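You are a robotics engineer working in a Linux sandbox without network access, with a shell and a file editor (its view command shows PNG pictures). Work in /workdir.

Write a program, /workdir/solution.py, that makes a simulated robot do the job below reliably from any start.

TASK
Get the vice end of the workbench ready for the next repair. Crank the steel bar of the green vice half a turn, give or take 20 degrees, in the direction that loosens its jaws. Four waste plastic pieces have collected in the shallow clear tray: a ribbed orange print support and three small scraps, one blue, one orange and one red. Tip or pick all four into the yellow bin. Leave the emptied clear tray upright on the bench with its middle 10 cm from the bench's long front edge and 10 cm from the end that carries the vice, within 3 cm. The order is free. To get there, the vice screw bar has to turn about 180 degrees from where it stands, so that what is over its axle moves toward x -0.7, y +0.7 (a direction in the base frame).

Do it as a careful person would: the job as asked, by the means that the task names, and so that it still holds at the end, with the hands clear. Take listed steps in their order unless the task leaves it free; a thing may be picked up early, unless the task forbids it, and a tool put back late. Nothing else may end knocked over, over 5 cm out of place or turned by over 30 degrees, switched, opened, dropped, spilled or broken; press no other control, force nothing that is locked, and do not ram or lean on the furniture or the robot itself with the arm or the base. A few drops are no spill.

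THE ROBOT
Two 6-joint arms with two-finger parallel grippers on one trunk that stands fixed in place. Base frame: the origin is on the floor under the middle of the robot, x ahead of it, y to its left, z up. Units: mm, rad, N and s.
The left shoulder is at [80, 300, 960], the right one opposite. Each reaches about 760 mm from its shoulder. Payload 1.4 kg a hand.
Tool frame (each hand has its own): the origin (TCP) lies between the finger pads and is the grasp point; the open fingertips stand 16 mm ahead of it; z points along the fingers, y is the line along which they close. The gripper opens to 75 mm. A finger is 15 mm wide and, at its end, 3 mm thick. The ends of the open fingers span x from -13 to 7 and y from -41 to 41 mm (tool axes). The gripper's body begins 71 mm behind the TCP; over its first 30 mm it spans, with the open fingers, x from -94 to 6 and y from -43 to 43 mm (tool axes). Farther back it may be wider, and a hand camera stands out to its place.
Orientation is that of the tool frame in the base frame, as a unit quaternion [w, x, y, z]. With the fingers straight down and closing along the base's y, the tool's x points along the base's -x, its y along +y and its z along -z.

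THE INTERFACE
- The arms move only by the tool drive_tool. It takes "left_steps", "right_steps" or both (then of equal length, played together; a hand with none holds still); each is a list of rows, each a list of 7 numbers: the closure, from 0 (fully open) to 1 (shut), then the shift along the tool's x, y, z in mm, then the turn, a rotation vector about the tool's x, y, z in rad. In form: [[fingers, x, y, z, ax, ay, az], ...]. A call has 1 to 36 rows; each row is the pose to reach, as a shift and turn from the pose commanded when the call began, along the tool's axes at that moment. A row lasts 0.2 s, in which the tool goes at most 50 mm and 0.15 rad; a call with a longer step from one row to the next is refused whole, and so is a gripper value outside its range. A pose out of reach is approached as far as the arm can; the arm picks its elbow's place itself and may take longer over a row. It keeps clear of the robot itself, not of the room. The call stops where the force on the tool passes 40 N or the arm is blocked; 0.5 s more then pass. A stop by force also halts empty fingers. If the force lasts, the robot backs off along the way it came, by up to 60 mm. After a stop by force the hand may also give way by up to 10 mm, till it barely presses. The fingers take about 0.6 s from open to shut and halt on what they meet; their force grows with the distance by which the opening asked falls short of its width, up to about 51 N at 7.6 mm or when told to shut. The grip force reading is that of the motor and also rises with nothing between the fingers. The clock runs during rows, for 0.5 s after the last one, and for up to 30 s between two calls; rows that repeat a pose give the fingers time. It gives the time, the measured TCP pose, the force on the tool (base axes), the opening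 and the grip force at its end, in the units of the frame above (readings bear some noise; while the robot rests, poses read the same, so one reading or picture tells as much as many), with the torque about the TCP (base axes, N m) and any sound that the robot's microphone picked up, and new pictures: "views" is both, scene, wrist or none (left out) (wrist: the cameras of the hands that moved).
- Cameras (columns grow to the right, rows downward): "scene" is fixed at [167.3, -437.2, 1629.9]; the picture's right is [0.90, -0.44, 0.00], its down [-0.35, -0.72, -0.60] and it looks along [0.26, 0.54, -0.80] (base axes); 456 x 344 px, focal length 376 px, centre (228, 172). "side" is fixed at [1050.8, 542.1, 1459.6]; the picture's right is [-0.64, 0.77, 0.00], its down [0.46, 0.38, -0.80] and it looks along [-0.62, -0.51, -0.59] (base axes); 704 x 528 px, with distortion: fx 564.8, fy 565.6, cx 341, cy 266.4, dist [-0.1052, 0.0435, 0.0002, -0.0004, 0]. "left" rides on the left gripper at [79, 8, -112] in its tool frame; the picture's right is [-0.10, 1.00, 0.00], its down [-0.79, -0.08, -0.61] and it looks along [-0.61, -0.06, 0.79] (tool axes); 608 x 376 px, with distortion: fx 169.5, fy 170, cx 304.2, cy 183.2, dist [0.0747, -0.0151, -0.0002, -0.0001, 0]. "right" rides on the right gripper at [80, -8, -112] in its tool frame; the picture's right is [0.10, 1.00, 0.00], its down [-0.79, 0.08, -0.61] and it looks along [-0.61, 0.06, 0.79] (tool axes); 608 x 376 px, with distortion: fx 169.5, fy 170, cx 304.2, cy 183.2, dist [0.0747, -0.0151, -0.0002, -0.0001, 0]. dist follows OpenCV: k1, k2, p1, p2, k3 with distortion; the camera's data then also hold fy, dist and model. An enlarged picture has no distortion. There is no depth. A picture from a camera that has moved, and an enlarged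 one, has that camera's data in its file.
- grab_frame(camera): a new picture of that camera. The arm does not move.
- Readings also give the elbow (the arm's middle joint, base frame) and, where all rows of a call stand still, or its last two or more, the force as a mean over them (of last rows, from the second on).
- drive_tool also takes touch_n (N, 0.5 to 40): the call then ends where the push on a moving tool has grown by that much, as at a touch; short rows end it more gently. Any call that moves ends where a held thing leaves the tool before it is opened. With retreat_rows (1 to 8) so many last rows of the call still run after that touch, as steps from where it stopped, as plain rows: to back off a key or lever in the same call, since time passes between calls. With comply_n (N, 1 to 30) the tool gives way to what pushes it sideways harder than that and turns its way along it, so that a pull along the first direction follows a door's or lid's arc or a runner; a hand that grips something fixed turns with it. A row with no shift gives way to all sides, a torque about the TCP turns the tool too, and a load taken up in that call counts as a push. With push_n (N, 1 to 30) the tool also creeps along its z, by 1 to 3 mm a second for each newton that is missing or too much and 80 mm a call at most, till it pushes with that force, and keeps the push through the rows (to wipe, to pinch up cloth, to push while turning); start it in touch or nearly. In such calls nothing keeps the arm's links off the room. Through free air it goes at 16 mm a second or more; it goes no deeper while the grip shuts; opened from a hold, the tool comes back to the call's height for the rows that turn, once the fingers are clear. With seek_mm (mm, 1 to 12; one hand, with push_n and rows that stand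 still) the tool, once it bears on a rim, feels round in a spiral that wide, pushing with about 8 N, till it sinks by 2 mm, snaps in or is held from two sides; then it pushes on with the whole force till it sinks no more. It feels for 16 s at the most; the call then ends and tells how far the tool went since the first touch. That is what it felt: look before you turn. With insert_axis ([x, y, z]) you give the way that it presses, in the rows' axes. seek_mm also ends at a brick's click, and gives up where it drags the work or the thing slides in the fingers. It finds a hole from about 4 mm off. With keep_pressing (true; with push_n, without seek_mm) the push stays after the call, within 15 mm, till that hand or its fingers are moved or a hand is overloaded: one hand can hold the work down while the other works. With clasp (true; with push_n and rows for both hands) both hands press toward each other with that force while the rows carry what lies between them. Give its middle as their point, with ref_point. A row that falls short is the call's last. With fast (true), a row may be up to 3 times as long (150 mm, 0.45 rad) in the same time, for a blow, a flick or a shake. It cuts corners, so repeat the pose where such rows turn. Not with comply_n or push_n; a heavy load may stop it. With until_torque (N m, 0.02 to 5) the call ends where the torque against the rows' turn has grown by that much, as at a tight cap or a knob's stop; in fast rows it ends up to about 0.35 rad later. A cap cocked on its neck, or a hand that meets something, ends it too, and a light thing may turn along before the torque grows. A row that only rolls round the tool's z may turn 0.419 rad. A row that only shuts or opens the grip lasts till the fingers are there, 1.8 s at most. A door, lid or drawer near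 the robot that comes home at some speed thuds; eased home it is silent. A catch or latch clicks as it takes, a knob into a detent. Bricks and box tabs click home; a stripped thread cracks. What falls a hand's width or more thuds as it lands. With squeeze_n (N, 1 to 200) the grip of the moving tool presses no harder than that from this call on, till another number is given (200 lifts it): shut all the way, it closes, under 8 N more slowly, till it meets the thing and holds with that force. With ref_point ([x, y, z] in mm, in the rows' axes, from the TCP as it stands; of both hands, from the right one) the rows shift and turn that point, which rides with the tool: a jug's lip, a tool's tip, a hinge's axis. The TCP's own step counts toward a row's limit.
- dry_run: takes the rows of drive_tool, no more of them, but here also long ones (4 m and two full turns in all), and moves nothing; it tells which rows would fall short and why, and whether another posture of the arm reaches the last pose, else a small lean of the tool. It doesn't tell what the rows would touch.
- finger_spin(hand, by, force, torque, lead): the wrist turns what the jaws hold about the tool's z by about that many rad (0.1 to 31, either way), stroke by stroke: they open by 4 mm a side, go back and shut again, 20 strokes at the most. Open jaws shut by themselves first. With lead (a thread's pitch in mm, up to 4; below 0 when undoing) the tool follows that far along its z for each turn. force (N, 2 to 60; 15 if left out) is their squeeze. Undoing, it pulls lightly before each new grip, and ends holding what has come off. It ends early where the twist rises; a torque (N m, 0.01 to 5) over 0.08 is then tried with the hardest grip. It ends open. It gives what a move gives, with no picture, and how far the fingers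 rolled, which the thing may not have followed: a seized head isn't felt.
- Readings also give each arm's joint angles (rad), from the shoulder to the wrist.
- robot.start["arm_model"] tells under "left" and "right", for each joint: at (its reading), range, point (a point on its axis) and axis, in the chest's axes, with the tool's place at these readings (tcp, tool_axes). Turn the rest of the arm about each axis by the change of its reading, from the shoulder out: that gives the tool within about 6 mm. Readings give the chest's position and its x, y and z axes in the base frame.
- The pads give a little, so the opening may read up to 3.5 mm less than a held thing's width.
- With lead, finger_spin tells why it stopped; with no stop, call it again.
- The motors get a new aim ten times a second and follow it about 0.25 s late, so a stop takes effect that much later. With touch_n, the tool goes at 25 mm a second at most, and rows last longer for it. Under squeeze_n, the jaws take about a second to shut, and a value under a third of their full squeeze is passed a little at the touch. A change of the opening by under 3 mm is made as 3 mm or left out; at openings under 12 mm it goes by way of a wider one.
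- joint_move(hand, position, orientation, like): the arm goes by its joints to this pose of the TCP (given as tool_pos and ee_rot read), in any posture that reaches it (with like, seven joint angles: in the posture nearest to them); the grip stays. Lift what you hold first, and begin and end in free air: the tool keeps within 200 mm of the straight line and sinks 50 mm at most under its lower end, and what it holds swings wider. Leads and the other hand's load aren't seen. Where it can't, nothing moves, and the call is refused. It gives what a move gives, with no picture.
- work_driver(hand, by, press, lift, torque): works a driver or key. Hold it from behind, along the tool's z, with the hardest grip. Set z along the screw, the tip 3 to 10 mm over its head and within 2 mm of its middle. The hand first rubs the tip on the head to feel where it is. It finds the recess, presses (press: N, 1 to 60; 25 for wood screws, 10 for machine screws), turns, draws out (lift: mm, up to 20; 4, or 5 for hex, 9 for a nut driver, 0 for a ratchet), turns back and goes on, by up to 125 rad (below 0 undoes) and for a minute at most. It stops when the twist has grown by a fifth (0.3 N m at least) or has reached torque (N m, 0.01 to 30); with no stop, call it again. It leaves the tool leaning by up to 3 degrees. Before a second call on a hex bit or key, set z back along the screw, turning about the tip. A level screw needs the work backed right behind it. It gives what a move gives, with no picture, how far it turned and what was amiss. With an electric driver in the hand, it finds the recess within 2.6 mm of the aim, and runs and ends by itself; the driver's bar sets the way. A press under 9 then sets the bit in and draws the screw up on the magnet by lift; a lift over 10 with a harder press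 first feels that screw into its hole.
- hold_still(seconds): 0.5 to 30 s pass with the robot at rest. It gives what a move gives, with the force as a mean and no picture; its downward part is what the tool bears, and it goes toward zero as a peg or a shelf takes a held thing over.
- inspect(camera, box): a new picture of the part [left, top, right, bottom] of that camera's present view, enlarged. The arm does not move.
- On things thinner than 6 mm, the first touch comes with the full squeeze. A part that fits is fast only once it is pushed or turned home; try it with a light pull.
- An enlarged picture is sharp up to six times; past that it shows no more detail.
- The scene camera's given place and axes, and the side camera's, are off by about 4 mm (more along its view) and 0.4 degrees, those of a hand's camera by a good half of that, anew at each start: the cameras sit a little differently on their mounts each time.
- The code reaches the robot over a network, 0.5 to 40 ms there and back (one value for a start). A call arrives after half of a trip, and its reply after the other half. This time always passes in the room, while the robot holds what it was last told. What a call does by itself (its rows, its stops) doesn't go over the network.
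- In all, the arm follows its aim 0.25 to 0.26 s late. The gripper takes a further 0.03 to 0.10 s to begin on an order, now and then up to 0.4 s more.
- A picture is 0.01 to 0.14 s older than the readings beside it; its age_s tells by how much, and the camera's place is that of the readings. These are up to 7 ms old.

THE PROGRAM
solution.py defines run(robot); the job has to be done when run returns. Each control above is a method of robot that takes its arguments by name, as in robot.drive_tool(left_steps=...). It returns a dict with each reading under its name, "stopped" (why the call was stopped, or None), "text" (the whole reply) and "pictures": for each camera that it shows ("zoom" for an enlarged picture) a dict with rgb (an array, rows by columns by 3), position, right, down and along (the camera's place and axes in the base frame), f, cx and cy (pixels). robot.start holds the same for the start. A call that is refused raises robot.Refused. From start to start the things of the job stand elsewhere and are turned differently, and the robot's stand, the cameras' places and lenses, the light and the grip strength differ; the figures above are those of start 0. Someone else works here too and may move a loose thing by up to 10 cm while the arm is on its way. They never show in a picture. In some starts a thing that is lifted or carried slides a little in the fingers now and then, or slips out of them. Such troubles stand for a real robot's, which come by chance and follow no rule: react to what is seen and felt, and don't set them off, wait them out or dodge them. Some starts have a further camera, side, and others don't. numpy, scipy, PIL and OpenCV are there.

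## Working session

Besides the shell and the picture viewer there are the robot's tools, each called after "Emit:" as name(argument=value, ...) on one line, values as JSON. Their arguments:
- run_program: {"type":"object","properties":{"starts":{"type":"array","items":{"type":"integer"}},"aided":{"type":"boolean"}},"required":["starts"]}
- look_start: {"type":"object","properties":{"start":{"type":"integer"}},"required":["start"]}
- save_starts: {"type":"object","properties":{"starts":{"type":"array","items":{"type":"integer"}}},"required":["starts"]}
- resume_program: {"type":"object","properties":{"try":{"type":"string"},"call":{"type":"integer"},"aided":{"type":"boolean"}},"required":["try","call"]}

Start 0 reads:
time: 0.0
left_tool_pos: [398.8, 299.8, 884.6]
left_ee_rot: [0.004, 0.004, 1.0, 0.004]
left_contact_force: [0.5, 0.8, -0.7]
left_torque: [-0.01, -0.03, 0.02]
left_opening: 75.0
left_gripper_force: 0.0
left_joint angles: [0.005, 0.466, 0.0, 1.628, 1.038, 1.578, -0.003]
left_elbow: [198.9, 298.9, 1196.1]
right_tool_pos: [396.7, -298.1, 884.2]
right_ee_rot: [-0.001, -0.004, 1.0, 0.004]
right_contact_force: [0.5, -0.2, 0.9]
right_torque: [0.0, -0.01, 0.02]
right_opening: 75.0
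right_gripper_force: 0.0
right_joint angles: [0.003, 0.468, 0.0, 1.63, 1.045, 1.564, -0.003]
right_elbow: [199.2, -300.0, 1195.9]
chest position: [-0.1, 0.0, 960.0]
chest axes: [[1.0, 0.0, 0.0], [0.0, 1.0, 0.0], [0.0, 0.0, 1.0]]
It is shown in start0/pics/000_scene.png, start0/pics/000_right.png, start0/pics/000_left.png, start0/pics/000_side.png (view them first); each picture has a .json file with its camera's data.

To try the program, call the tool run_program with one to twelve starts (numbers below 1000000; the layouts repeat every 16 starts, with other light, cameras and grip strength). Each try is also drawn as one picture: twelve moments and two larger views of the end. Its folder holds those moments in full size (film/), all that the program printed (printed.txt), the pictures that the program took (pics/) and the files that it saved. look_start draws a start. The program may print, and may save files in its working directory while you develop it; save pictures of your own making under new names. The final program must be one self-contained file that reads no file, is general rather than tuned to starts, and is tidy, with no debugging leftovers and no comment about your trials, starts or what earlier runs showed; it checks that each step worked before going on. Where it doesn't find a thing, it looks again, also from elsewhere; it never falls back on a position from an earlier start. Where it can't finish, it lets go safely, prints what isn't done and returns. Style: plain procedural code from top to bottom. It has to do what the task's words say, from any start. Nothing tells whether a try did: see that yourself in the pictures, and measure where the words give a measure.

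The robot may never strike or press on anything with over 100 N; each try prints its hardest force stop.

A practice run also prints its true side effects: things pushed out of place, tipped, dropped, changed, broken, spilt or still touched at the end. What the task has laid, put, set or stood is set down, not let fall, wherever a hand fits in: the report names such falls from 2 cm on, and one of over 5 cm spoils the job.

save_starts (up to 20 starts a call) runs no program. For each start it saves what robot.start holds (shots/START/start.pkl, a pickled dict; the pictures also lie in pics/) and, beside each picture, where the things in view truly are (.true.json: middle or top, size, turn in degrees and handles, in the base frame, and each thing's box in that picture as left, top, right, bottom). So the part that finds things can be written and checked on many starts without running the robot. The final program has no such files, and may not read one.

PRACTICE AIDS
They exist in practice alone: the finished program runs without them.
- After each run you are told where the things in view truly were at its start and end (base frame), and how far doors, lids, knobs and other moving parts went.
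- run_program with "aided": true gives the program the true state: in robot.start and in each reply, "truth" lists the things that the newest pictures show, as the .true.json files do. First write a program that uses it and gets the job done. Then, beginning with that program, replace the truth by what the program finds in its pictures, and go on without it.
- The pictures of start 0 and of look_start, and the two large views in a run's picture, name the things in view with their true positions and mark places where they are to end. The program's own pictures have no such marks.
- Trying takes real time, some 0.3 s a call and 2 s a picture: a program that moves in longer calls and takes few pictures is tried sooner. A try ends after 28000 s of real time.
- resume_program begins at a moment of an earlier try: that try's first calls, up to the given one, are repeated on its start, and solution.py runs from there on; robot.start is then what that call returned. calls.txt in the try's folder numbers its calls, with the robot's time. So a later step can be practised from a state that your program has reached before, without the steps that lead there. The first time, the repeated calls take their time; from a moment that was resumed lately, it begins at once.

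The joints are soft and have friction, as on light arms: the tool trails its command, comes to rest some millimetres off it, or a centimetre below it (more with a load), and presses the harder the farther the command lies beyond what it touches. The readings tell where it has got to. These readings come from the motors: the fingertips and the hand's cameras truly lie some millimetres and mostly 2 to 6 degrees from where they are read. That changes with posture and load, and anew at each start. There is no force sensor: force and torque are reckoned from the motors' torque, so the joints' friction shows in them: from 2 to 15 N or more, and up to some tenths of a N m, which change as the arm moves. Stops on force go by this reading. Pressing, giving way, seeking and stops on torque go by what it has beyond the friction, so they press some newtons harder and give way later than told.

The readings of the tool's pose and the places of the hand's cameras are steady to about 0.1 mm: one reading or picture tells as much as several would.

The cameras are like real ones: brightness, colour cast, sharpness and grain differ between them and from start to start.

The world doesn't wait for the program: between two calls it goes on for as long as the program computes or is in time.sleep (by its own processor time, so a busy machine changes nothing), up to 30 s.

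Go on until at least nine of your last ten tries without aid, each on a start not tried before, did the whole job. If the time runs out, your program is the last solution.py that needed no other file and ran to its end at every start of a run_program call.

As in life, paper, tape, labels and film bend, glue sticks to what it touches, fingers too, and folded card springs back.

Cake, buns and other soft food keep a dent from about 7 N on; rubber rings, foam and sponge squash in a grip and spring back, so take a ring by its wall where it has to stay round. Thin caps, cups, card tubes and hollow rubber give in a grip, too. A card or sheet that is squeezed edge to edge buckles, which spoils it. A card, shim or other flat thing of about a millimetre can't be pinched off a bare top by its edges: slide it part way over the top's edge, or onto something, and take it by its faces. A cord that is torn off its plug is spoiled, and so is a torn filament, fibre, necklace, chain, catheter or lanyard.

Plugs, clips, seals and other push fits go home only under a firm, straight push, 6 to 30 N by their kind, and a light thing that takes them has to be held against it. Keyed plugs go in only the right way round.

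```bash
cd /workdir; ls -laR . | head -50; for f in start0/pics/*.json; do echo $f; cat $f; echo; done; nproc; free -g; python3 -V; pip list 2>/dev/null
```

```text
.:
total 16
drwxr-xr-x  4 agent agent 4096 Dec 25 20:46 .
drwxr-xr-x 22 root  root  4096 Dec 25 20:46 ..
drwxr-xr-x  2 agent agent 4096 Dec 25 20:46 pics
drwxr-xr-x  3 agent agent 4096 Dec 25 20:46 start0

./pics:
total 8
drwxr-xr-x 2 agent agent 4096 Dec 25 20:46 .
drwxr-xr-x 4 agent agent 4096 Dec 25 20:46 ..

./start0:
total 12
drwxr-xr-x 3 agent agent 4096 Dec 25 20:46 .
drwxr-xr-x 4 agent agent 4096 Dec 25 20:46 ..
drwxr-xr-x 2 agent agent 4096 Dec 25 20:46 pics

./start0/pics:
total 1384
drwxr-xr-x 2 agent agent   4096 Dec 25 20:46 .
drwxr-xr-x 3 agent agent   4096 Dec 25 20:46 ..
-rw-r--r-- 1 agent agent    276 Jan  1  1970 000_left.json
-rw-r--r-- 1 agent agent 354318 Jan  1  1970 000_left.png
-rw-r--r-- 1 agent agent    274 Jan  1  1970 000_right.json
-rw-r--r-- 1 agent agent 273951 Jan  1  1970 000_right.png
-rw-r--r-- 1 agent agent    197 Jan  1  1970 000_scene.json
-rw-r--r-- 1 agent agent 284139 Jan  1  1970 000_scene.png
-rw-r--r-- 1 agent agent    275 Jan  1  1970 000_side.json
-rw-r--r-- 1 agent agent 472291 Jan  1  1970 000_side.png
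start0/pics/000_left.json
{"position": [319.0, 307.5, 995.9], "right": [0.1073, 0.9942, 0.0076], "down": [0.7806, -0.0888, 0.6187], "along": [0.6158, -0.0605, -0.7855], "f": 169.5, "cx": 304.2, "cy": 183.2, "fy": 170.0, "dist": [0.0747, -0.0151, -0.0002, -0.0001, 0], "model": "radial", "age_s": 0.036}
start0/pics/000_right.json
{"position": [316.7, -307.8, 996.8], "right": [-0.1032, 0.9946, 0.0066], "down": [0.787, 0.0777, 0.612], "along": [0.6083, 0.0684, -0.7909], "f": 169.5, "cx": 304.2, "cy": 183.2, "fy": 170.0, "dist": [0.0747, -0.0151, -0.0002, -0.0001, 0], "model": "radial", "age_s": 0.031}
start0/pics/000_scene.json
{"position": [167.3, -437.2, 1629.9], "right": [0.8983, -0.4393, 0.0], "down": [-0.3509, -0.7174, -0.6018], "along": [0.2644, 0.5406, -0.7986], "f": 375.8, "cx": 228.0, "cy": 172.0, "age_s": 0.046}
start0/pics/000_side.json
{"position": [1050.8, 542.1, 1459.6], "right": [-0.6385, 0.7697, 0.0], "down": [0.4576, 0.3796, -0.804], "along": [-0.6188, -0.5133, -0.5946], "f": 564.8, "cx": 341.0, "cy": 266.4, "fy": 565.6, "dist": [-0.1052, 0.0435, 0.0002, -0.0004, 0], "model": "radial", "age_s": 0.027}
2
               total        used        free      shared  buff/cache   available
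Mem:               3           0           3           0           0           3
Swap:              0           0           0
Python 3.13.15
```

View /workdir/start0/pics/000_scene.png

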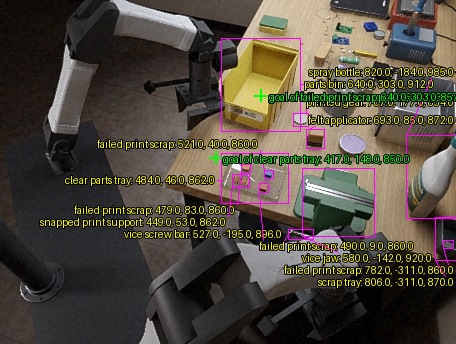

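View /workdir/start0/pics/000_side.png

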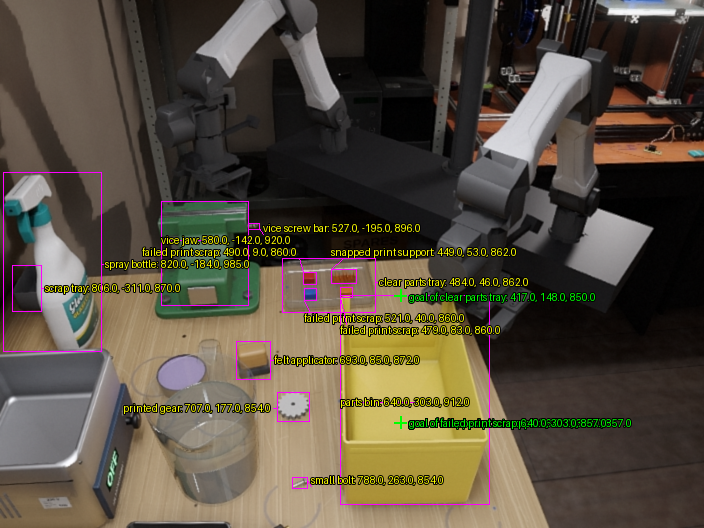

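View /workdir/start0/pics/000_left.png

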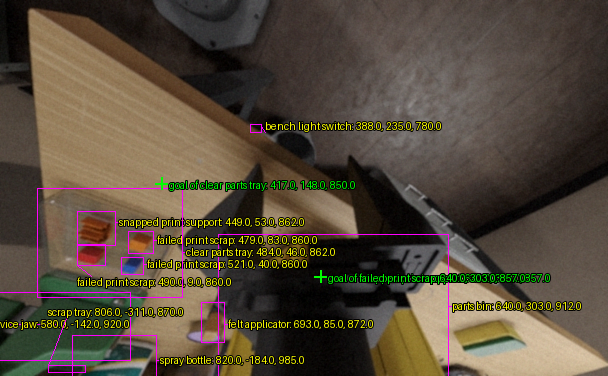

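View /workdir/start0/pics/000_right.png

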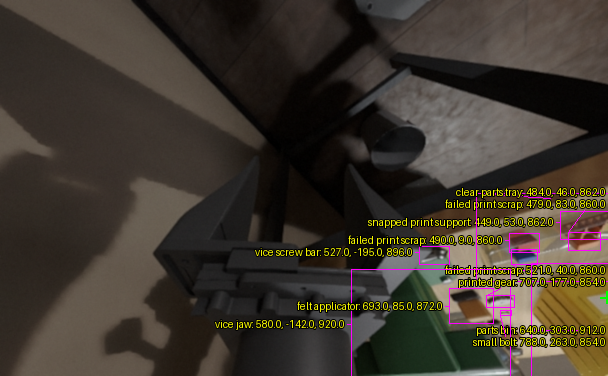

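Emit:
save_starts(starts=[0,1,2,3,4,5,6,7,8,9,10,11,12,13,14,15])

```text
shots/0: start.pkl, pics/000_scene.true.json, pics/000_right.true.json, pics/000_left.true.json, pics/000_side.true.json
shots/1: start.pkl, pics/000_scene.true.json, pics/000_right.true.json, pics/000_left.true.json, pics/000_side.true.json
shots/2: start.pkl, pics/000_scene.true.json, pics/000_right.true.json, pics/000_left.true.json, pics/000_side.true.json
shots/3: start.pkl, pics/000_scene.true.json, pics/000_right.true.json, pics/000_left.true.json, pics/000_side.true.json
shots/4: start.pkl, pics/000_scene.true.json, pics/000_right.true.json, pics/000_left.true.json, pics/000_side.true.json
shots/5: start.pkl, pics/000_scene.true.json, pics/000_right.true.json, pics/000_left.true.json, pics/000_side.true.json
shots/6: start.pkl, pics/000_scene.true.json, pics/000_right.true.json, pics/000_left.true.json, pics/000_side.true.json
shots/7: start.pkl, pics/000_scene.true.json, pics/000_right.true.json, pics/000_left.true.json, pics/000_side.true.json
shots/8: start.pkl, pics/000_scene.true.json, pics/000_right.true.json, pics/000_left.true.json, pics/000_side.true.json
shots/9: start.pkl, pics/000_scene.true.json, pics/000_right.true.json, pics/000_left.true.json, pics/000_side.true.json
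shots/10: start.pkl, pics/000_scene.true.json, pics/000_right.true.json, pics/000_left.true.json, pics/000_side.true.json
shots/11: start.pkl, pics/000_scene.true.json, pics/000_right.true.json, pics/000_left.true.json, pics/000_side.true.json
shots/12: start.pkl, pics/000_scene.true.json, pics/000_right.true.json, pics/000_left.true.json, pics/000_side.true.json
shots/13: start.pkl, pics/000_scene.true.json, pics/000_right.true.json, pics/000_left.true.json, pics/000_side.true.json
shots/14: start.pkl, pics/000_scene.true.json, pics/000_right.true.json, pics/000_left.true.json, pics/000_side.true.json
shots/15: start.pkl, pics/000_scene.true.json, pics/000_right.true.json, pics/000_left.true.json, pics/000_side.true.json
```

```bash
cd /workdir; ls -la shots/0 shots/0/pics; cat shots/0/pics/000_scene.true.json; echo; python3 -c "
import pickle
d=pickle.load(open('shots/0/start.pkl','rb'))
for k,v in d.items():
    if k=='pictures':
        for c,p in v.items(): print(c,{a:(b.shape if hasattr(b,'shape') else b) for a,b in p.items()})
    else: print(k,repr(v))
import numpy,scipy,cv2,PIL
print(numpy.__version__,scipy.__version__,cv2.__version__,PIL.__version__)
"
```

```text
shots/0:
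total 2908
drwxr-xr-x  3 agent agent    4096 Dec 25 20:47 .
drwxr-xr-x 18 agent agent    4096 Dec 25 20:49 ..
drwxr-xr-x  2 agent agent    4096 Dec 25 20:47 pics
-rw-r--r--  1 agent agent 2962750 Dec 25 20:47 start.pkl

shots/0/pics:
total 1384
drwxr-xr-x 2 agent agent   4096 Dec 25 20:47 .
drwxr-xr-x 3 agent agent   4096 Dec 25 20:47 ..
-rw-r--r-- 1 agent agent    276 Jan  1  1970 000_left.json
-rw-r--r-- 1 agent agent 356919 Jan  1  1970 000_left.png
-rw-r--r-- 1 agent agent   2697 Jan  1  1970 000_left.true.json
-rw-r--r-- 1 agent agent    274 Jan  1  1970 000_right.json
-rw-r--r-- 1 agent agent 266436 Jan  1  1970 000_right.png
-rw-r--r-- 1 agent agent   2703 Jan  1  1970 000_right.true.json
-rw-r--r-- 1 agent agent    197 Jan  1  1970 000_scene.json
-rw-r--r-- 1 agent agent 276506 Jan  1  1970 000_scene.png
-rw-r--r-- 1 agent agent   2760 Jan  1  1970 000_scene.true.json
-rw-r--r-- 1 agent agent    275 Jan  1  1970 000_side.json
-rw-r--r-- 1 agent agent 466339 Jan  1  1970 000_side.png
-rw-r--r-- 1 agent agent   2757 Jan  1  1970 000_side.true.json
{"time_s": 0.0, "things": [{"name": "vice screw bar", "centre": [527.0, -195.0, 896.0], "handles": [[525.0, -196.0, 896.0]], "moves": "turns", "axis": [-0.71, -0.71, 0.0], "pivot": [538.0, -183.0, 896.0], "now": -0.0, "shut_open": [0.0, 200.0], "box": [288, 229, 313, 239]}, {"name": "failed print scrap", "centre": [521.0, 40.0, 860.0], "size": [20.0, 14.0, 12.0], "yaw": 135.0, "tilt": 0, "foot_top_z": [854.0, 866.0], "box": [264, 170, 273, 178]}, {"name": "parts bin", "centre": [640.0, 303.0, 912.0], "size": [150.0, 235.0, 125.0], "yaw": -50.0, "tilt": 0, "foot_top_z": [850.0, 975.0], "handles": [[552.0, 229.0, 915.0]], "box": [221, 38, 300, 131]}, {"name": "failed print scrap", "centre": [479.0, 83.0, 860.0], "size": [20.0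, 16.0, 12.0], "yaw": 135.0, "tilt": 0, "foot_top_z": [854.0, 866.0], "box": [241, 164, 250, 172]}, {"name": "snapped print support", "centre": [449.0, 53.0, 862.0], "size": [40.0, 18.0, 16.0], "yaw": 135.0, "tilt": 0, "foot_top_z": [854.0, 870.0], "box": [232, 174, 249, 187]}, {"name": "failed print scrap", "centre": [490.0, 9.0, 860.0], "size": [20.0, 18.0, 12.0], "yaw": 135.0, "tilt": 0, "foot_top_z": [854.0, 866.0], "box": [259, 183, 268, 192]}, {"name": "clear parts tray", "centre": [484.0, 46.0, 862.0], "size": [150.0, 110.0, 24.0], "yaw": 135.0, "tilt": 0, "foot_top_z": [850.0, 874.0], "box": [221, 153, 288, 203]}, {"name": "bench light switch", "centre": [388.0, 235.0, 780.0], "handles": [[385.0, 237.0, 781.0]], "moves": "turns", "axis": [0.71, 0.71, 0.0], "pivot": [389.0, 233.0, 780.0], "now": 12.0, "shut_open": [-12.0, 12.0]}, {"name": "vice jaw", "centre": [580.0, -142.0, 920.0], "moves": "slides", "axis": [-0.71, -0.71, 0.0], "now": -0.0, "shut_open": [0.0, 80.0], "box": [302, 168, 374, 236]}, {"name": "printed gear", "centre": [707.0, 177.0, 854.0], "size": [42.0, 42.0, 8.0], "yaw": 135.0, "tilt": 0, "foot_top_z": [850.0, 858.0], "box": [293, 113, 308, 126]}, {"name": "felt applicator", "centre": [693.0, 85.0, 872.0], "size": [45.0, 30.0, 45.0], "yaw": 145.0, "tilt": 0, "foot_top_z": [850.0, 895.0], "box": [306, 129, 324, 148]}, {"name": "failed print scrap", "centre": [782.0, -311.0, 860.0], "size": [20.0, 20.0, 12.0], "yaw": -150.0, "tilt": 0, "foot_top_z": [854.0, 866.0], "box": [443, 240, 453, 248]}, {"name": "small bolt", "centre": [788.0, 263.0, 854.0], "size": [18.0, 7.0, 7.0], "yaw": -25.0, "tilt": 0, "foot_top_z": [850.0, 857.0]}, {"name": "scrap tray", "centre": [806.0, -311.0, 870.0], "size": [80.0, 80.0, 40.0], "yaw": 135.0, "tilt": 0, "foot_top_z":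 [850.0, 890.0], "box": [435, 217, 456, 260]}, {"name": "spray bottle", "centre": [820.0, -184.0, 985.0], "size": [111.0, 58.0, 270.0], "yaw": -135.0, "tilt": 0, "foot_top_z": [850.0, 1120.0], "box": [406, 135, 456, 218]}]}
stopped None
text 'time: 0.0\nleft_tool_pos: [398.8, 299.8, 884.6]\nleft_ee_rot: [0.004, 0.004, 1.0, 0.004]\nleft_contact_force: [0.5, 0.8, -0.7]\nleft_torque: [-0.01, -0.03, 0.02]\nleft_opening: 75.0\nleft_gripper_force: 0.0\nleft_joint angles: [0.005, 0.466, 0.0, 1.628, 1.038, 1.578, -0.003]\nleft_elbow: [198.9, 298.9, 1196.1]\nright_tool_pos: [396.7, -298.1, 884.2]\nright_ee_rot: [-0.001, -0.004, 1.0, 0.004]\nright_contact_force: [0.5, -0.2, 0.9]\nright_torque: [0.0, -0.01, 0.02]\nright_opening: 75.0\nright_gripper_force: 0.0\nright_joint angles: [0.003, 0.468, 0.0, 1.63, 1.045, 1.564, -0.003]\nright_elbow: [199.2, -300.0, 1195.9]\nchest position: [-0.1, 0.0, 960.0]\nchest axes: [[1.0, 0.0, 0.0], [0.0, 1.0, 0.0], [0.0, 0.0, 1.0]]'
time 0.0
left_tool_pos [398.8, 299.8, 884.6]
left_ee_rot [0.004, 0.004, 1.0, 0.004]
left_contact_force [0.5, 0.8, -0.7]
left_torque [-0.01, -0.03, 0.02]
left_opening 75.0
left_gripper_force 0.0
left_joint angles [0.005, 0.466, 0.0, 1.628, 1.038, 1.578, -0.003]
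left_elbow [198.9, 298.9, 1196.1]
right_tool_pos [396.7, -298.1, 884.2]
right_ee_rot [-0.001, -0.004, 1.0, 0.004]
right_contact_force [0.5, -0.2, 0.9]
right_torque [0.0, -0.01, 0.02]
right_opening 75.0
right_gripper_force 0.0
right_joint angles [0.003, 0.468, 0.0, 1.63, 1.045, 1.564, -0.003]
right_elbow [199.2, -300.0, 1195.9]
chest position [-0.1, 0.0, 960.0]
chest axes [[1.0, 0.0, 0.0], [0.0, 1.0, 0.0], [0.0, 0.0, 1.0]]
scene {'position': (3,), 'right': (3,), 'down': (3,), 'along': (3,), 'f': 375.8, 'cx': 228.0, 'cy': 172.0, 'age_s': 0.046, 'rgb': (344, 456, 3)}
right {'position': (3,), 'right': (3,), 'down': (3,), 'along': (3,), 'f': 169.5, 'cx': 304.2, 'cy': 183.2, 'fy': 170.0, 'dist': (5,), 'model': 'radial', 'age_s': 0.031, 'rgb': (376, 608, 3)}
left {'position': (3,), 'right': (3,), 'down': (3,), 'along': (3,), 'f': 169.5, 'cx': 304.2, 'cy': 183.2, 'fy': 170.0, 'dist': (5,), 'model': 'radial', 'age_s': 0.036, 'rgb': (376, 608, 3)}
side {'position': (3,), 'right': (3,), 'down': (3,), 'along': (3,), 'f': 564.8, 'cx': 341.0, 'cy': 266.4, 'fy': 565.6, 'dist': (5,), 'model': 'radial', 'age_s': 0.027, 'rgb': (528, 704, 3)}
arm_model {'left': {'at': [0.00454, 0.46583, 0.0, 1.62839, 1.0383, 1.57813, -0.00419], 'range': [[-2.58309, 3.01942], [-1.53589, 2.05949], [0.0, 0.0], [0.03491, 3.05433], [-1.53589, 1.53589], [0.03491, 3.10669], [-2.05949, 2.05949]], 'point': [[60.0, 300.0, -40.9], [80.0, 299.9, 0.0], [80.0, 299.9, 0.0], [198.6, 299.3, 235.9], [440.8, 298.2, 165.4], [480.9, 298.1, 91.7], [441.7, 298.5, 56.1]], 'axis': [[0.0, 0.0, -1.0], [0.0046, 1.0, 0.0], [0.0, 0.0, 0.0], [0.0046, 1.0, 0.0], [0.0046, 1.0, 0.0], [1.0, -0.0046, 0.0091], [-0.0091, -0.0072, 0.9999]], 'slides': [False, False, False, False, False, False, False], 'tcp': [398.9, 299.8, -75.3], 'tool_axes': [[-0.9999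, 0.0087, -0.0091], [0.0086, 0.9999, 0.0073], [0.0091, 0.0072, -0.9999]]}, 'right': {'at': [0.00279, 0.46722, 0.0, 1.62961, 1.04563, 1.56399, -0.00384], 'range': [[-2.58309, 3.01942], [-1.53589, 2.05949], [0.0, 0.0], [0.03491, 3.05433], [-1.53589, 1.53589], [0.03491, 3.10669], [-2.05949, 2.05949]], 'point': [[60.0, -300.0, -40.9], [80.0, -299.9, 0.0], [80.0, -299.9, 0.0], [198.9, -299.6, 235.7], [440.9, -298.9, 164.5], [480.3, -298.8, 90.5], [440.8, -298.7, 55.2]], 'axis': [[0.0, 0.0, 1.0], [-0.0028, 1.0, 0.0], [0.0, 0.0, 0.0], [-0.0028, 1.0, 0.0], [-0.0028, 1.0, 0.0], [-1.0, -0.0028, 0.001], [-0.001, 0.0067, -1.0]], 'slides': [False, False, False, False, False, False, False], 'tcp': [396.7, -298.1, -75.7], 'tool_axes': [[-1.0, -0.0067, 0.001], [-0.0067, 1.0, 0.0067], [-0.001, 0.0067, -1.0]]}}
2.3.5 1.16.1 4.12.0 12.3.0
```

```bash
cd /workdir; mkdir -p dev; cat > dev/ls.py <<'E'
import json,glob,pickle
for s in range(16):
    th={}
    for c in ['scene','left','right','side']:
        try: d=json.load(open(f'shots/{s}/pics/000_{c}.true.json'))
        except: continue
        for t in d['things']: th[(t['name'],tuple(t['centre']))]=t
    st=pickle.load(open(f'shots/{s}/start.pkl','rb'))
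    print('==',s,list(st['pictures']),st['pictures']['scene']['position'],st['pictures']['scene']['along'],st['pictures']['scene']['f'],st['left_tool_pos'],st['right_tool_pos'],st['chest position'])
    for k,t in sorted(th.items()):
        if t['name'] in('bench light switch','small bolt'):continue
        print('  ',t['name'],t['centre'],t.get('size',''),t.get('yaw',''),t.get('axis',''),t.get('pivot',''),t.get('handles',''),t.get('now',''),t.get('foot_top_z',''))
E
python3 dev/ls.py
```

```text
== 0 ['scene', 'right', 'left', 'side'] [ 167.3 -437.2 1629.9] [ 0.2644  0.5406 -0.7986] 375.8 [398.8, 299.8, 884.6] [396.7, -298.1, 884.2] [-0.1, 0.0, 960.0]
   clear parts tray [484.0, 46.0, 862.0] [150.0, 110.0, 24.0] 135.0     [850.0, 874.0]
   failed print scrap [479.0, 83.0, 860.0] [20.0, 16.0, 12.0] 135.0     [854.0, 866.0]
   failed print scrap [490.0, 9.0, 860.0] [20.0, 18.0, 12.0] 135.0     [854.0, 866.0]
   failed print scrap [521.0, 40.0, 860.0] [20.0, 14.0, 12.0] 135.0     [854.0, 866.0]
   failed print scrap [782.0, -311.0, 860.0] [20.0, 20.0, 12.0] -150.0     [854.0, 866.0]
   felt applicator [693.0, 85.0, 872.0] [45.0, 30.0, 45.0] 145.0     [850.0, 895.0]
   parts bin [640.0, 303.0, 912.0] [150.0, 235.0, 125.0] -50.0   [[552.0, 229.0, 915.0]]  [850.0, 975.0]
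   printed gear [707.0, 177.0, 854.0] [42.0, 42.0, 8.0] 135.0     [850.0, 858.0]
   scrap tray [806.0, -311.0, 870.0] [80.0, 80.0, 40.0] 135.0     [850.0, 890.0]
   snapped print support [449.0, 53.0, 862.0] [40.0, 18.0, 16.0] 135.0     [854.0, 870.0]
   spray bottle [820.0, -184.0, 985.0] [111.0, 58.0, 270.0] -135.0     [850.0, 1120.0]
   vice jaw [580.0, -142.0, 920.0]   [-0.71, -0.71, 0.0]   -0.0 
   vice screw bar [527.0, -195.0, 896.0]   [-0.71, -0.71, 0.0] [538.0, -183.0, 896.0] [[525.0, -196.0, 896.0]] -0.0 Traceback (most recent call last):
  File "/workdir/dev/ls.py", line 7, in <module>
    for t in d['things']: th[(t['name'],tuple(t['centre']))]=t
                                              ~^^^^^^^^^^
KeyError: 'centre'
```

```bash
cd /workdir; cat > dev/mont.py <<'E'
import pickle,numpy as np,cv2,sys
for cam in ['scene']:
    ims=[pickle.load(open(f'shots/{s}/start.pkl','rb'))['pictures'][cam]['rgb'] for s in range(16)]
    m=np.vstack([np.hstack(ims[i*4:i*4+4]) for i in range(4)])
    cv2.imwrite(f'dev/m_{cam}.png',m[...,::-1])
E
python3 dev/mont.py
```

```text
(no output)
```

View /workdir/dev/m_scene.png

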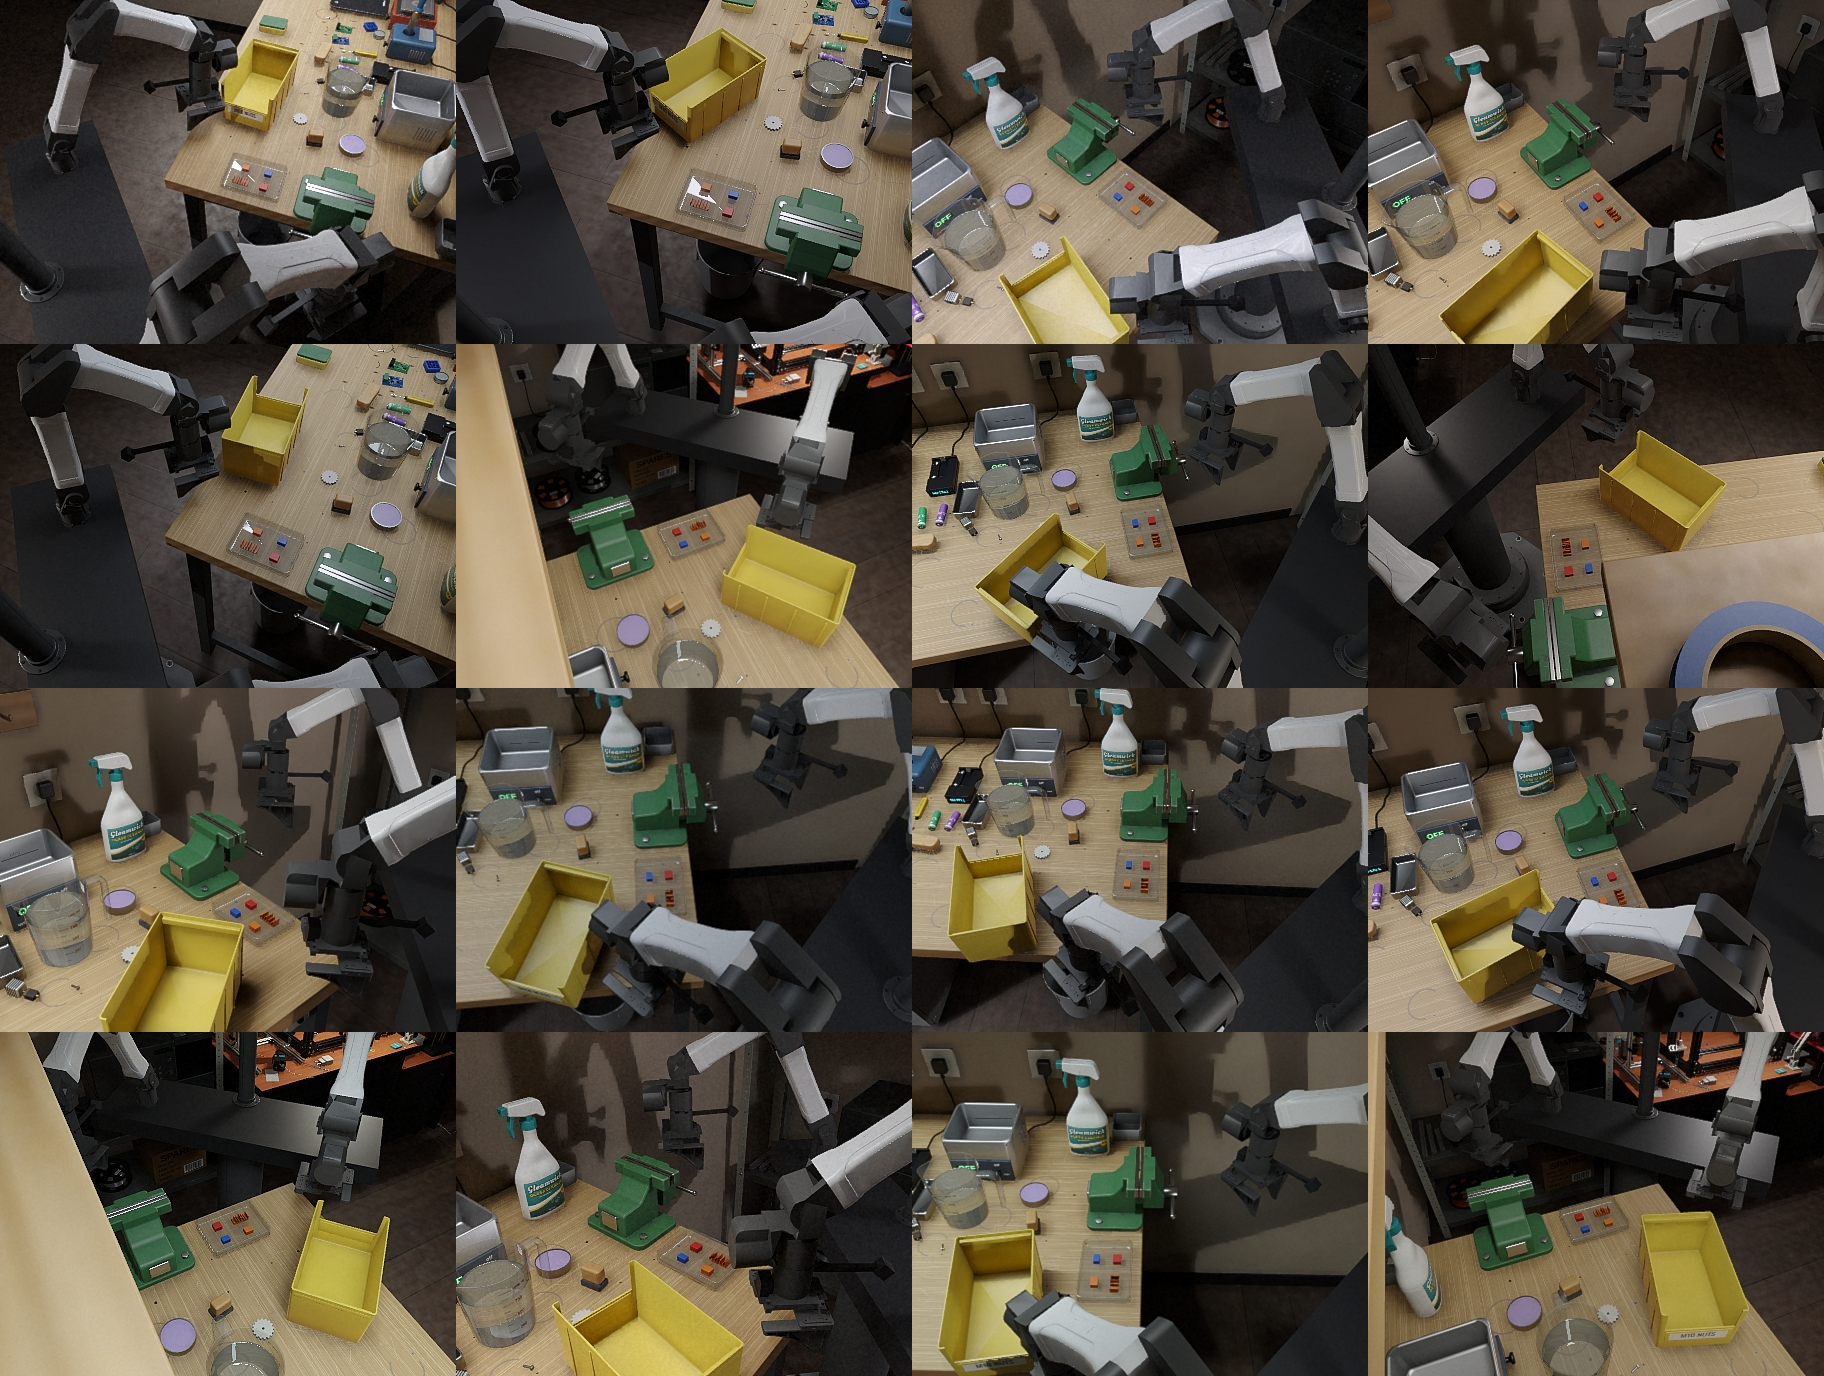

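```bash
cd /workdir; cat > dev/ls.py <<'E'
import json,glob,pickle
for s in range(16):
    th={}
    for c in ['scene','left','right','side']:
        try: d=json.load(open(f'shots/{s}/pics/000_{c}.true.json'))
        except: continue
        for t in d['things']: th[(t['name'],tuple(t.get('centre',())))]=t
    st=pickle.load(open(f'shots/{s}/start.pkl','rb'))
    print('==',s,list(st['pictures']),st['pictures']['scene']['position'],st['pictures']['scene']['f'],st['left_tool_pos'],st['right_tool_pos'],st['chest position'])
    for k,t in sorted(th.items()):
        if 'centre' not in t: print('  ',t); continue
        if t['name'] in('small bolt','printed gear','felt applicator','scrap tray','vice jaw'):continue
        print('  ',t['name'][:14],t['centre'],t.get('size',''),t.get('yaw',''),t.get('axis',''),t.get('pivot',''),t.get('handles',''),t.get('now',''))
E
python3 dev/ls.py | sed 's/\.0\b//g'
```

```text
== 0 ['scene', 'right', 'left', 'side'] [ 167.3 -437.2 1629.9] 375.8 [398.8, 299.8, 884.6] [396.7, -298.1, 884.2] [-0.1, 0, 960]
   bench light sw [388, 235, 780]   [0.71, 0.71, 0] [389, 233, 780] [[385, 237, 781]] 12
   clear parts tr [484, 46, 862] [150, 110, 24] 135    
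   failed print s [479, 83, 860] [20, 16, 12] 135    
   failed print s [490, 9, 860] [20, 18, 12] 135    
   failed print s [521, 40, 860] [20, 14, 12] 135    
   failed print s [782, -311, 860] [20, 20, 12] -150    
   parts bin [640, 303, 912] [150, 235, 125] -50   [[552, 229, 915]] 
   snapped print  [449, 53, 862] [40, 18, 16] 135    
   spray bottle [820, -184, 985] [111, 58, 270] -135    
   vice screw bar [527, -195, 896]   [-0.71, -0.71, 0] [538, -183, 896] [[525, -196, 896]] -0
== 1 ['scene', 'right', 'left', 'side'] [ 149.3 -363.9 1695.6] 472.6 [303.3, 300, 888.3] [397.1, -302.8, 884.1] [-0, 0, 960]
   bench light sw [352, 270, 780]   [0.71, 0.71, 0] [354, 269, 780] [[349, 273, 781]] 12
   clear parts tr [449, 81, 862] [150, 110, 24] 135    
   failed print s [443, 118, 860] [20, 16, 12] 135    
   failed print s [455, 45, 860] [20, 18, 12] 135    
   failed print s [486, 76, 860] [20, 14, 12] 135    
   failed print s [747, -276, 860] [20, 20, 12] -150    
   parts bin [561, 343, 912] [150, 235, 125] -75   [[450, 313, 915]] 
   snapped print  [414, 88, 862] [40, 18, 16] 135    
   spray bottle [785, -148, 985] [111, 58, 270] -135    
   vice screw bar [491, -159, 896]   [-0.71, -0.71, 0] [503, -148, 896] [[490, -161, 896]] -0
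   {'name': 'workbench', 'top': [948, 481, 850], 'size': [540, 1360], 'yaw': 135}
== 2 ['scene', 'right', 'left', 'side'] [ 497.3  521.9 1706.6] 394.7 [397.7, 299.3, 887.4] [398, -300.4, 885.5] [-0.3, -0, 959.8]
   bench light sw [388, 164, 780]   [0.71, 0.71, 0] [389, 163, 780] [[385, 167, 781]] 12
   clear parts tr [484, -25, 862] [150, 110, 24] 135    
   failed print s [479, 12, 860] [20, 16, 12] 135    
   failed print s [490, -62, 860] [20, 18, 12] 135    
   failed print s [521, -30, 860] [20, 14, 12] 135    
   failed print s [782, -382, 860] [20, 20, 12] -150    
   parts bin [629, 272, 912] [150, 235, 125] 34   [[692, 177, 915]] 
   snapped print  [449, -18, 862] [40, 18, 16] 135    
   spray bottle [820, -255, 985] [111, 58, 270] -135    
   vice screw bar [527, -265, 896]   [-0.71, -0.71, 0] [538, -254, 896] [[525, -267, 896]] -0
   {'name': 'workbench', 'top': [983, 375, 850], 'size': [540, 1360], 'yaw': 135}
== 3 ['scene', 'right', 'left', 'side'] [ 404.5  638.  1685.8] 428.8 [306.4, 300.1, 885.4] [396.5, -301, 884.2] [-0.1, -0.2, 960.1]
   bench light sw [388, 235, 780]   [0.71, 0.71, 0] [389, 233, 780] [[385, 237, 781]] 12
   clear parts tr [484, 46, 862] [150, 110, 24] 135    
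   failed print s [479, 83, 860] [20, 16, 12] 135    
   failed print s [490, 9, 860] [20, 18, 12] 135    
   failed print s [521, 40, 860] [20, 14, 12] 135    
   failed print s [782, -311, 860] [20, 20, 12] -150    
   parts bin [588, 327, 912] [150, 235, 125] 147   [[652, 422, 915]] 
   snapped print  [449, 53, 862] [40, 18, 16] 135    
   spray bottle [820, -184, 985] [111, 58, 270] -135    
   vice screw bar [527, -195, 896]   [-0.71, -0.71, 0] [538, -183, 896] [[525, -196, 896]] -0
== 4 ['scene', 'right', 'left', 'side'] [ 203.  -366.2 1708.8] 443.4 [302.8, 300.2, 888.5] [396.4, -298.2, 884.1] [0.1, -0, 960]
   bench light sw [352, 270, 780]   [0.71, 0.71, 0] [354, 269, 780] [[349, 273, 781]] 12
   clear parts tr [449, 81, 862] [150, 110, 24] 135    
   failed print s [443, 118, 860] [20, 16, 12] 135    
   failed print s [455, 45, 860] [20, 18, 12] 135    
   failed print s [486, 76, 860] [20, 14, 12] 135    
   parts bin [556, 362, 912] [150, 235, 125] 141   [[628, 451, 915]] 
   snapped print  [414, 88, 862] [40, 18, 16] 135    
   spray bottle [785, -148, 985] [111, 58, 270] -135    
   vice screw bar [491, -159, 896]   [-0.71, -0.71, 0] [503, -148, 896] [[490, -161, 896]] -0
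   {'name': 'workbench', 'top': [948, 481, 850], 'size': [540, 1360], 'yaw': 135}
== 5 ['scene', 'right', 'left', 'side'] [1096.1  292.4 1631.8] 381.9 [399, 297.1, 884.3] [394.2, -297.1, 884.1] [0.1, -0, 960.1]
   bench light sw [423, 270, 780]   [0.71, 0.71, 0] [424, 269, 780] [[420, 273, 781]] 12
   clear parts tr [520, 81, 862] [150, 110, 24] 135    
   failed print s [514, 118, 860] [20, 16, 12] 135    
   failed print s [525, 45, 860] [20, 18, 12] 135    
   failed print s [556, 76, 860] [20, 14, 12] 135    
   failed print s [817, -276, 860] [20, 20, 12] -150    
   parts bin [617, 333, 912] [150, 235, 125] -7   [[604, 219, 915]] 
   snapped print  [484, 88, 862] [40, 18, 16] 135    
   vice screw bar [562, -159, 896]   [-0.71, -0.71, 0] [573, -148, 896] [[561, -161, 896]] -0
== 6 ['scene', 'right', 'left', 'side'] [ 168.1  465.2 1668.9] 392.6 [396.6, 300.4, 885.3] [398.1, -300.1, 884.6] [-0.1, -0, 959.9]
   bench light sw [388, 164, 780]   [0.71, 0.71, 0] [389, 163, 780] [[385, 167, 781]] 12
   clear parts tr [484, -25, 862] [150, 110, 24] 135    
   failed print s [479, 12, 860] [20, 16, 12] 135    
   failed print s [490, -62, 860] [20, 18, 12] 135    
   failed print s [521, -30, 860] [20, 14, 12] 135    
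   failed print s [782, -382, 860] [20, 20, 12] -150    
   parts bin [571, 234, 912] [150, 235, 125] -2   [[567, 120, 915]] 
   snapped print  [449, -18, 862] [40, 18, 16] 135    
   spray bottle [820, -255, 985] [111, 58, 270] -135    
   vice screw bar [527, -265, 896]   [-0.71, -0.71, 0] [538, -254, 896] [[525, -267, 896]] -0
== 7 ['scene', 'right', 'left', 'side'] [ 763.8 -342.4 1689.8] 424.6 [306, 298.8, 884.4] [399, -299.6, 885.3] [0.1, -0, 960]
   bench light sw [388, 164, 780]   [0.71, 0.71, 0] [389, 163, 780] [[385, 167, 781]] 12
   clear parts tr [484, -25, 862] [150, 110, 24] 135    
   failed print s [479, 12, 860] [20, 16, 12] 135    
   failed print s [490, -62, 860] [20, 18, 12] 135    
   failed print s [521, -30, 860] [20, 14, 12] 135    
   failed print s [782, -382, 860] [20, 20, 12] -150    
   parts bin [549, 196, 912] [150, 235, 125] -95   [[435, 206, 915]] 
   snapped print  [449, -18, 862] [40, 18, 16] 135    
   spray bottle [820, -255, 985] [111, 58, 270] -135    
   vice screw bar [527, -265, 896]   [-0.71, -0.71, 0] [538, -254, 896] [[525, -267, 896]] -0
   {'name': 'workbench', 'top': [983, 375, 850], 'size': [540, 1360], 'yaw': 135}
== 8 ['scene', 'right', 'left', 'side'] [ 472.5  897.  1483. ] 472.6 [304, 299.4, 887.8] [396.8, -302.8, 884.1] [-0, 0, 959.9]
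   bench light sw [388, 305, 780]   [0.71, 0.71, 0] [389, 304, 780] [[385, 308, 781]] 12
   clear parts tr [484, 117, 862] [150, 110, 24] 135    
   failed print s [479, 153, 860] [20, 16, 12] 135    
   failed print s [490, 80, 860] [20, 18, 12] 135    
   failed print s [521, 111, 860] [20, 14, 12] 135    
   parts bin [585, 388, 912] [150, 235, 125] 171   [[602, 501, 915]] 
   snapped print  [449, 124, 862] [40, 18, 16] 135    
   vice screw bar [527, -124, 896]   [-0.71, -0.71, 0] [538, -112, 896] [[525, -125, 896]] -0
== 9 ['scene', 'right', 'left', 'side'] [ 110.8  490.2 1710.5] 442.6 [305.6, 300.2, 885.1] [397.3, -299.9, 884.4] [-0.1, 0.2, 959.9]
   bench light sw [388, 305, 780]   [0.71, 0.71, 0] [389, 304, 780] [[385, 308, 781]] 12
   clear parts tr [484, 117, 862] [150, 110, 24] 135    
   failed print s [479, 153, 860] [20, 16, 12] 135    
   failed print s [490, 80, 860] [20, 18, 12] 135    
   failed print s [521, 111, 860] [20, 14, 12] 135    
   parts bin [542, 346, 912] [150, 235, 125] -155   [[494, 450, 915]] 
   snapped print  [449, 124, 862] [40, 18, 16] 135    
   vice screw bar [527, -124, 896]   [-0.71, -0.71, 0] [538, -112, 896] [[525, -125, 896]] -0
== 10 ['scene', 'right', 'left', 'side'] [  20.6  450.8 1676.9] 415.9 [302.2, 299.9, 888.4] [396.6, -300.7, 884.3] [-0, -0, 959.9]
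   bench light sw [388, 235, 780]   [0.71, 0.71, 0] [389, 233, 780] [[385, 237, 781]] 12
   clear parts tr [484, 46, 862] [150, 110, 24] 135    
   failed print s [479, 83, 860] [20, 16, 12] 135    
   failed print s [490, 9, 860] [20, 18, 12] 135    
   failed print s [521, 40, 860] [20, 14, 12] 135    
   failed print s [782, -311, 860] [20, 20, 12] -150    
   parts bin [617, 346, 912] [150, 235, 125] 60   [[717, 289, 915]] 
   snapped print  [449, 53, 862] [40, 18, 16] 135    
   spray bottle [820, -184, 985] [111, 58, 270] -135    
   vice screw bar [527, -195, 896]   [-0.71, -0.71, 0] [538, -183, 896] [[525, -196, 896]] -0
== 11 ['scene', 'right', 'left', 'side'] [ 257.9  568.7 1685.8] 423.4 [397.3, 301, 885.5] [398.8, -302, 884.5] [0, 0.1, 960.1]
   bench light sw [388, 235, 780]   [0.71, 0.71, 0] [389, 233, 780] [[385, 237, 781]] 12
   clear parts tr [484, 46, 862] [150, 110, 24] 135    
   failed print s [479, 83, 860] [20, 16, 12] 135    
   failed print s [490, 9, 860] [20, 18, 12] 135    
   failed print s [521, 40, 860] [20, 14, 12] 135    
   failed print s [782, -311, 860] [20, 20, 12] -150    
   parts bin [609, 275, 912] [150, 235, 125] -32   [[549, 178, 915]] 
   snapped print  [449, 53, 862] [40, 18, 16] 135    
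   spray bottle [820, -184, 985] [111, 58, 270] -135    
   vice screw bar [527, -195, 896]   [-0.71, -0.71, 0] [538, -183, 896] [[525, -196, 896]] -0
   {'name': 'workbench', 'top': [983, 445, 850], 'size': [540, 1360], 'yaw': 135}
== 12 ['scene', 'right', 'left', 'side'] [1081.6  293.9 1623.9] 414.2 [305.9, 297.9, 885] [397.2, -301, 884.6] [-0.1, -0, 960.1]
   bench light sw [388, 305, 780]   [0.71, 0.71, 0] [389, 304, 780] [[385, 308, 781]] 12
   clear parts tr [484, 117, 862] [150, 110, 24] 135    
   failed print s [479, 153, 860] [20, 16, 12] 135    
   failed print s [490, 80, 860] [20, 18, 12] 135    
   failed print s [521, 111, 860] [20, 14, 12] 135    
   failed print s [782, -240, 860] [20, 20, 12] -150    
   parts bin [563, 363, 912] [150, 235, 125] -93   [[449, 369, 915]] 
   snapped print  [449, 124, 862] [40, 18, 16] 135    
   vice screw bar [527, -124, 896]   [-0.71, -0.71, 0] [538, -112, 896] [[525, -125, 896]] -0
   {'name': 'workbench', 'top': [983, 516, 850], 'size': [540, 1360], 'yaw': 135}
== 13 ['scene', 'right', 'left', 'side'] [ 566.2  803.8 1459.6] 472.6 [305.9, 299.5, 885.2] [398, -303, 884.7] [-0, -0, 960]
   bench light sw [352, 270, 780]   [0.71, 0.71, 0] [354, 269, 780] [[349, 273, 781]] 12
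   clear parts tr [449, 81, 862] [150, 110, 24] 135    
   failed print s [443, 118, 860] [20, 16, 12] 135    
   failed print s [455, 45, 860] [20, 18, 12] 135    
   failed print s [486, 76, 860] [20, 14, 12] 135    
   failed print s [747, -276, 860] [20, 20, 12] -150    
   parts bin [571, 346, 912] [150, 235, 125] 36   [[638, 253, 915]] 
   snapped print  [414, 88, 862] [40, 18, 16] 135    
   spray bottle [785, -148, 985] [111, 58, 270] -135    
   vice screw bar [491, -159, 896]   [-0.71, -0.71, 0] [503, -148, 896] [[490, -161, 896]] -0
   {'name': 'workbench', 'top': [948, 481, 850], 'size': [540, 1360], 'yaw': 135}
== 14 ['scene', 'right', 'left', 'side'] [  46.1  435.9 1684.7] 472.6 [307.1, 299.3, 885] [396.4, -301.3, 884.1] [0.2, 0, 960]
   bench light sw [423, 270, 780]   [0.71, 0.71, 0] [424, 269, 780] [[420, 273, 781]] 12
   clear parts tr [520, 81, 862] [150, 110, 24] 135    
   failed print s [514, 118, 860] [20, 16, 12] 135    
   failed print s [525, 45, 860] [20, 18, 12] 135    
   failed print s [556, 76, 860] [20, 14, 12] 135    
   parts bin [576, 296, 912] [150, 235, 125] -126   [[483, 363, 915]] 
   snapped print  [484, 88, 862] [40, 18, 16] 135    
   vice screw bar [562, -159, 896]   [-0.71, -0.71, 0] [573, -148, 896] [[561, -161, 896]] -0
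== 15 ['scene', 'right', 'left', 'side'] [1086.3  319.  1550.7] 388.9 [305.8, 301.4, 884.5] [396.1, -299, 884.3] [0.1, 0.1, 960.1]
   bench light sw [388, 235, 780]   [0.71, 0.71, 0] [389, 233, 780] [[385, 237, 781]] 12
   clear parts tr [484, 46, 862] [150, 110, 24] 135    
   failed print s [479, 83, 860] [20, 16, 12] 135    
   failed print s [490, 9, 860] [20, 18, 12] 135    
   failed print s [521, 40, 860] [20, 14, 12] 135    
   failed print s [782, -311, 860] [20, 20, 12] -150    
   parts bin [600, 296, 912] [150, 235, 125] 117   [[702, 349, 915]] 
   snapped print  [449, 53, 862] [40, 18, 16] 135    
   spray bottle [820, -184, 985] [111, 58, 270] -135    
   vice screw bar [527, -195, 896]   [-0.71, -0.71, 0] [538, -183, 896] [[525, -196, 896]] -0
   {'name': 'workbench', 'top': [983, 445, 850], 'size': [540, 1360], 'yaw': 135}
```

```bash
cd /workdir; cat > dev/base.py <<'E'
import numpy as np, pickle, cv2
from scipy.spatial.transform import Rotation as Rot

def rot_of(q):
    return Rot.from_quat([q[1], q[2], q[3], q[0]]).as_matrix()

def pose(st, hand):
    return np.array(st[hand + '_tool_pos'], float), rot_of(st[hand + '_ee_rot'])

def down(yaw, pitch=0.0):
    return Rot.from_euler('z', yaw).as_matrix() @ Rot.from_euler('y', -pitch).as_matrix() @ np.diag([-1.0, 1.0, -1.0])

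def move(robot, st, hand, p, R, grip=0.0, step=35, **kw):
    p0, R0 = pose(st, hand)
    d = R0.T @ (np.array(p, float) - p0)
    w = Rot.from_matrix(R0.T @ R).as_rotvec()
    n = int(max(2, np.ceil(np.linalg.norm(d) / step), np.ceil(np.linalg.norm(w) / 0.12)))
    rows = [[grip, *(d * (i + 1) / n), *(w * (i + 1) / n)] for i in range(n)]
    rows = [[float(x) for x in r] for r in rows + [rows[-1]]]
    r = robot.drive_tool(**{hand + '_steps': rows}, **kw)
    p1, R1 = pose(r, hand)
    print(hand, 'to', np.round(p), 'err', np.round(p1 - p, 1), np.round(np.degrees(Rot.from_matrix(R1 @ R.T).as_rotvec()), 1), r['stopped'], r[hand + '_contact_force'], r[hand + '_joint angles'])
    return r

def proj(pic, P):
    d = np.atleast_2d(P) - pic['position']
    x = d @ pic['right'] / (d @ pic['along']); y = d @ pic['down'] / (d @ pic['along'])
    if 'dist' in pic:
        k = pic['dist']; r2 = x * x + y * y
        s = 1 + k[0] * r2 + k[1] * r2 ** 2 + k[4] * r2 ** 3
        x, y = x * s + 2 * k[2] * x * y + k[3] * (r2 + 2 * x * x), y * s + k[2] * (r2 + 2 * y * y) + 2 * k[3] * x * y
    return np.stack([pic['cx'] + pic['f'] * x, pic['cy'] + pic.get('fy', pic['f']) * y], -1)
E
cp dev/base.py solution.py; cat >> solution.py <<'E'

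def run(robot):
    st = robot.start
    log = []
    print([t for t in st['truth']][:3] if isinstance(st['truth'], list) else st['truth'].keys())
    def zoom(cam, P, half):
        pic = robot.grab_frame(camera=cam)['pictures'][cam]
        u, v = proj(pic, np.array(P, float))[0]
        r = robot.inspect(camera=cam, box=[int(u - half), int(v - half * .75), int(u + half), int(v + half * .75)])
        z = r['pictures']['zoom']
        print({k: (x.shape if k == 'rgb' else x) for k, x in z.items()})
        print(r.keys())
        log.append(r)
    p, R = pose(st, 'left')
    st = move(robot, st, 'left', [p[0], p[1], 1080], down(0))
    print(st['text'])
    p, R = pose(st, 'right')
    st = move(robot, st, 'right', [330, -380, 1000], down(0))
    zoom('scene', [527, -195, 896], 45)
    zoom('scene', [484, 46, 862], 45)
    zoom('scene', [640, 303, 912], 70)
    zoom('side', [400, 300, 1150], 120)
    st = move(robot, st, 'left', [470, 60, 1060], down(0), views='both'); log.append(st)
    st = move(robot, st, 'left', [470, 60, 960], down(-np.pi / 4), views='both'); log.append(st)
    zoom('left', [484, 46, 862], 120)
    zoom('side', [470, 60, 1030], 120)
    zoom('scene', [470, 60, 1030], 100)
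    st = move(robot, st, 'left', [400, 300, 1080], down(0))
    st = move(robot, st, 'right', [430, -292, 896], down(np.pi / 4, np.pi / 2), views='both'); log.append(st)
    zoom('right', [527, -195, 896], 120)
    pickle.dump(log, open('log.pkl', 'wb'))
E
```

```text
(no output)
```

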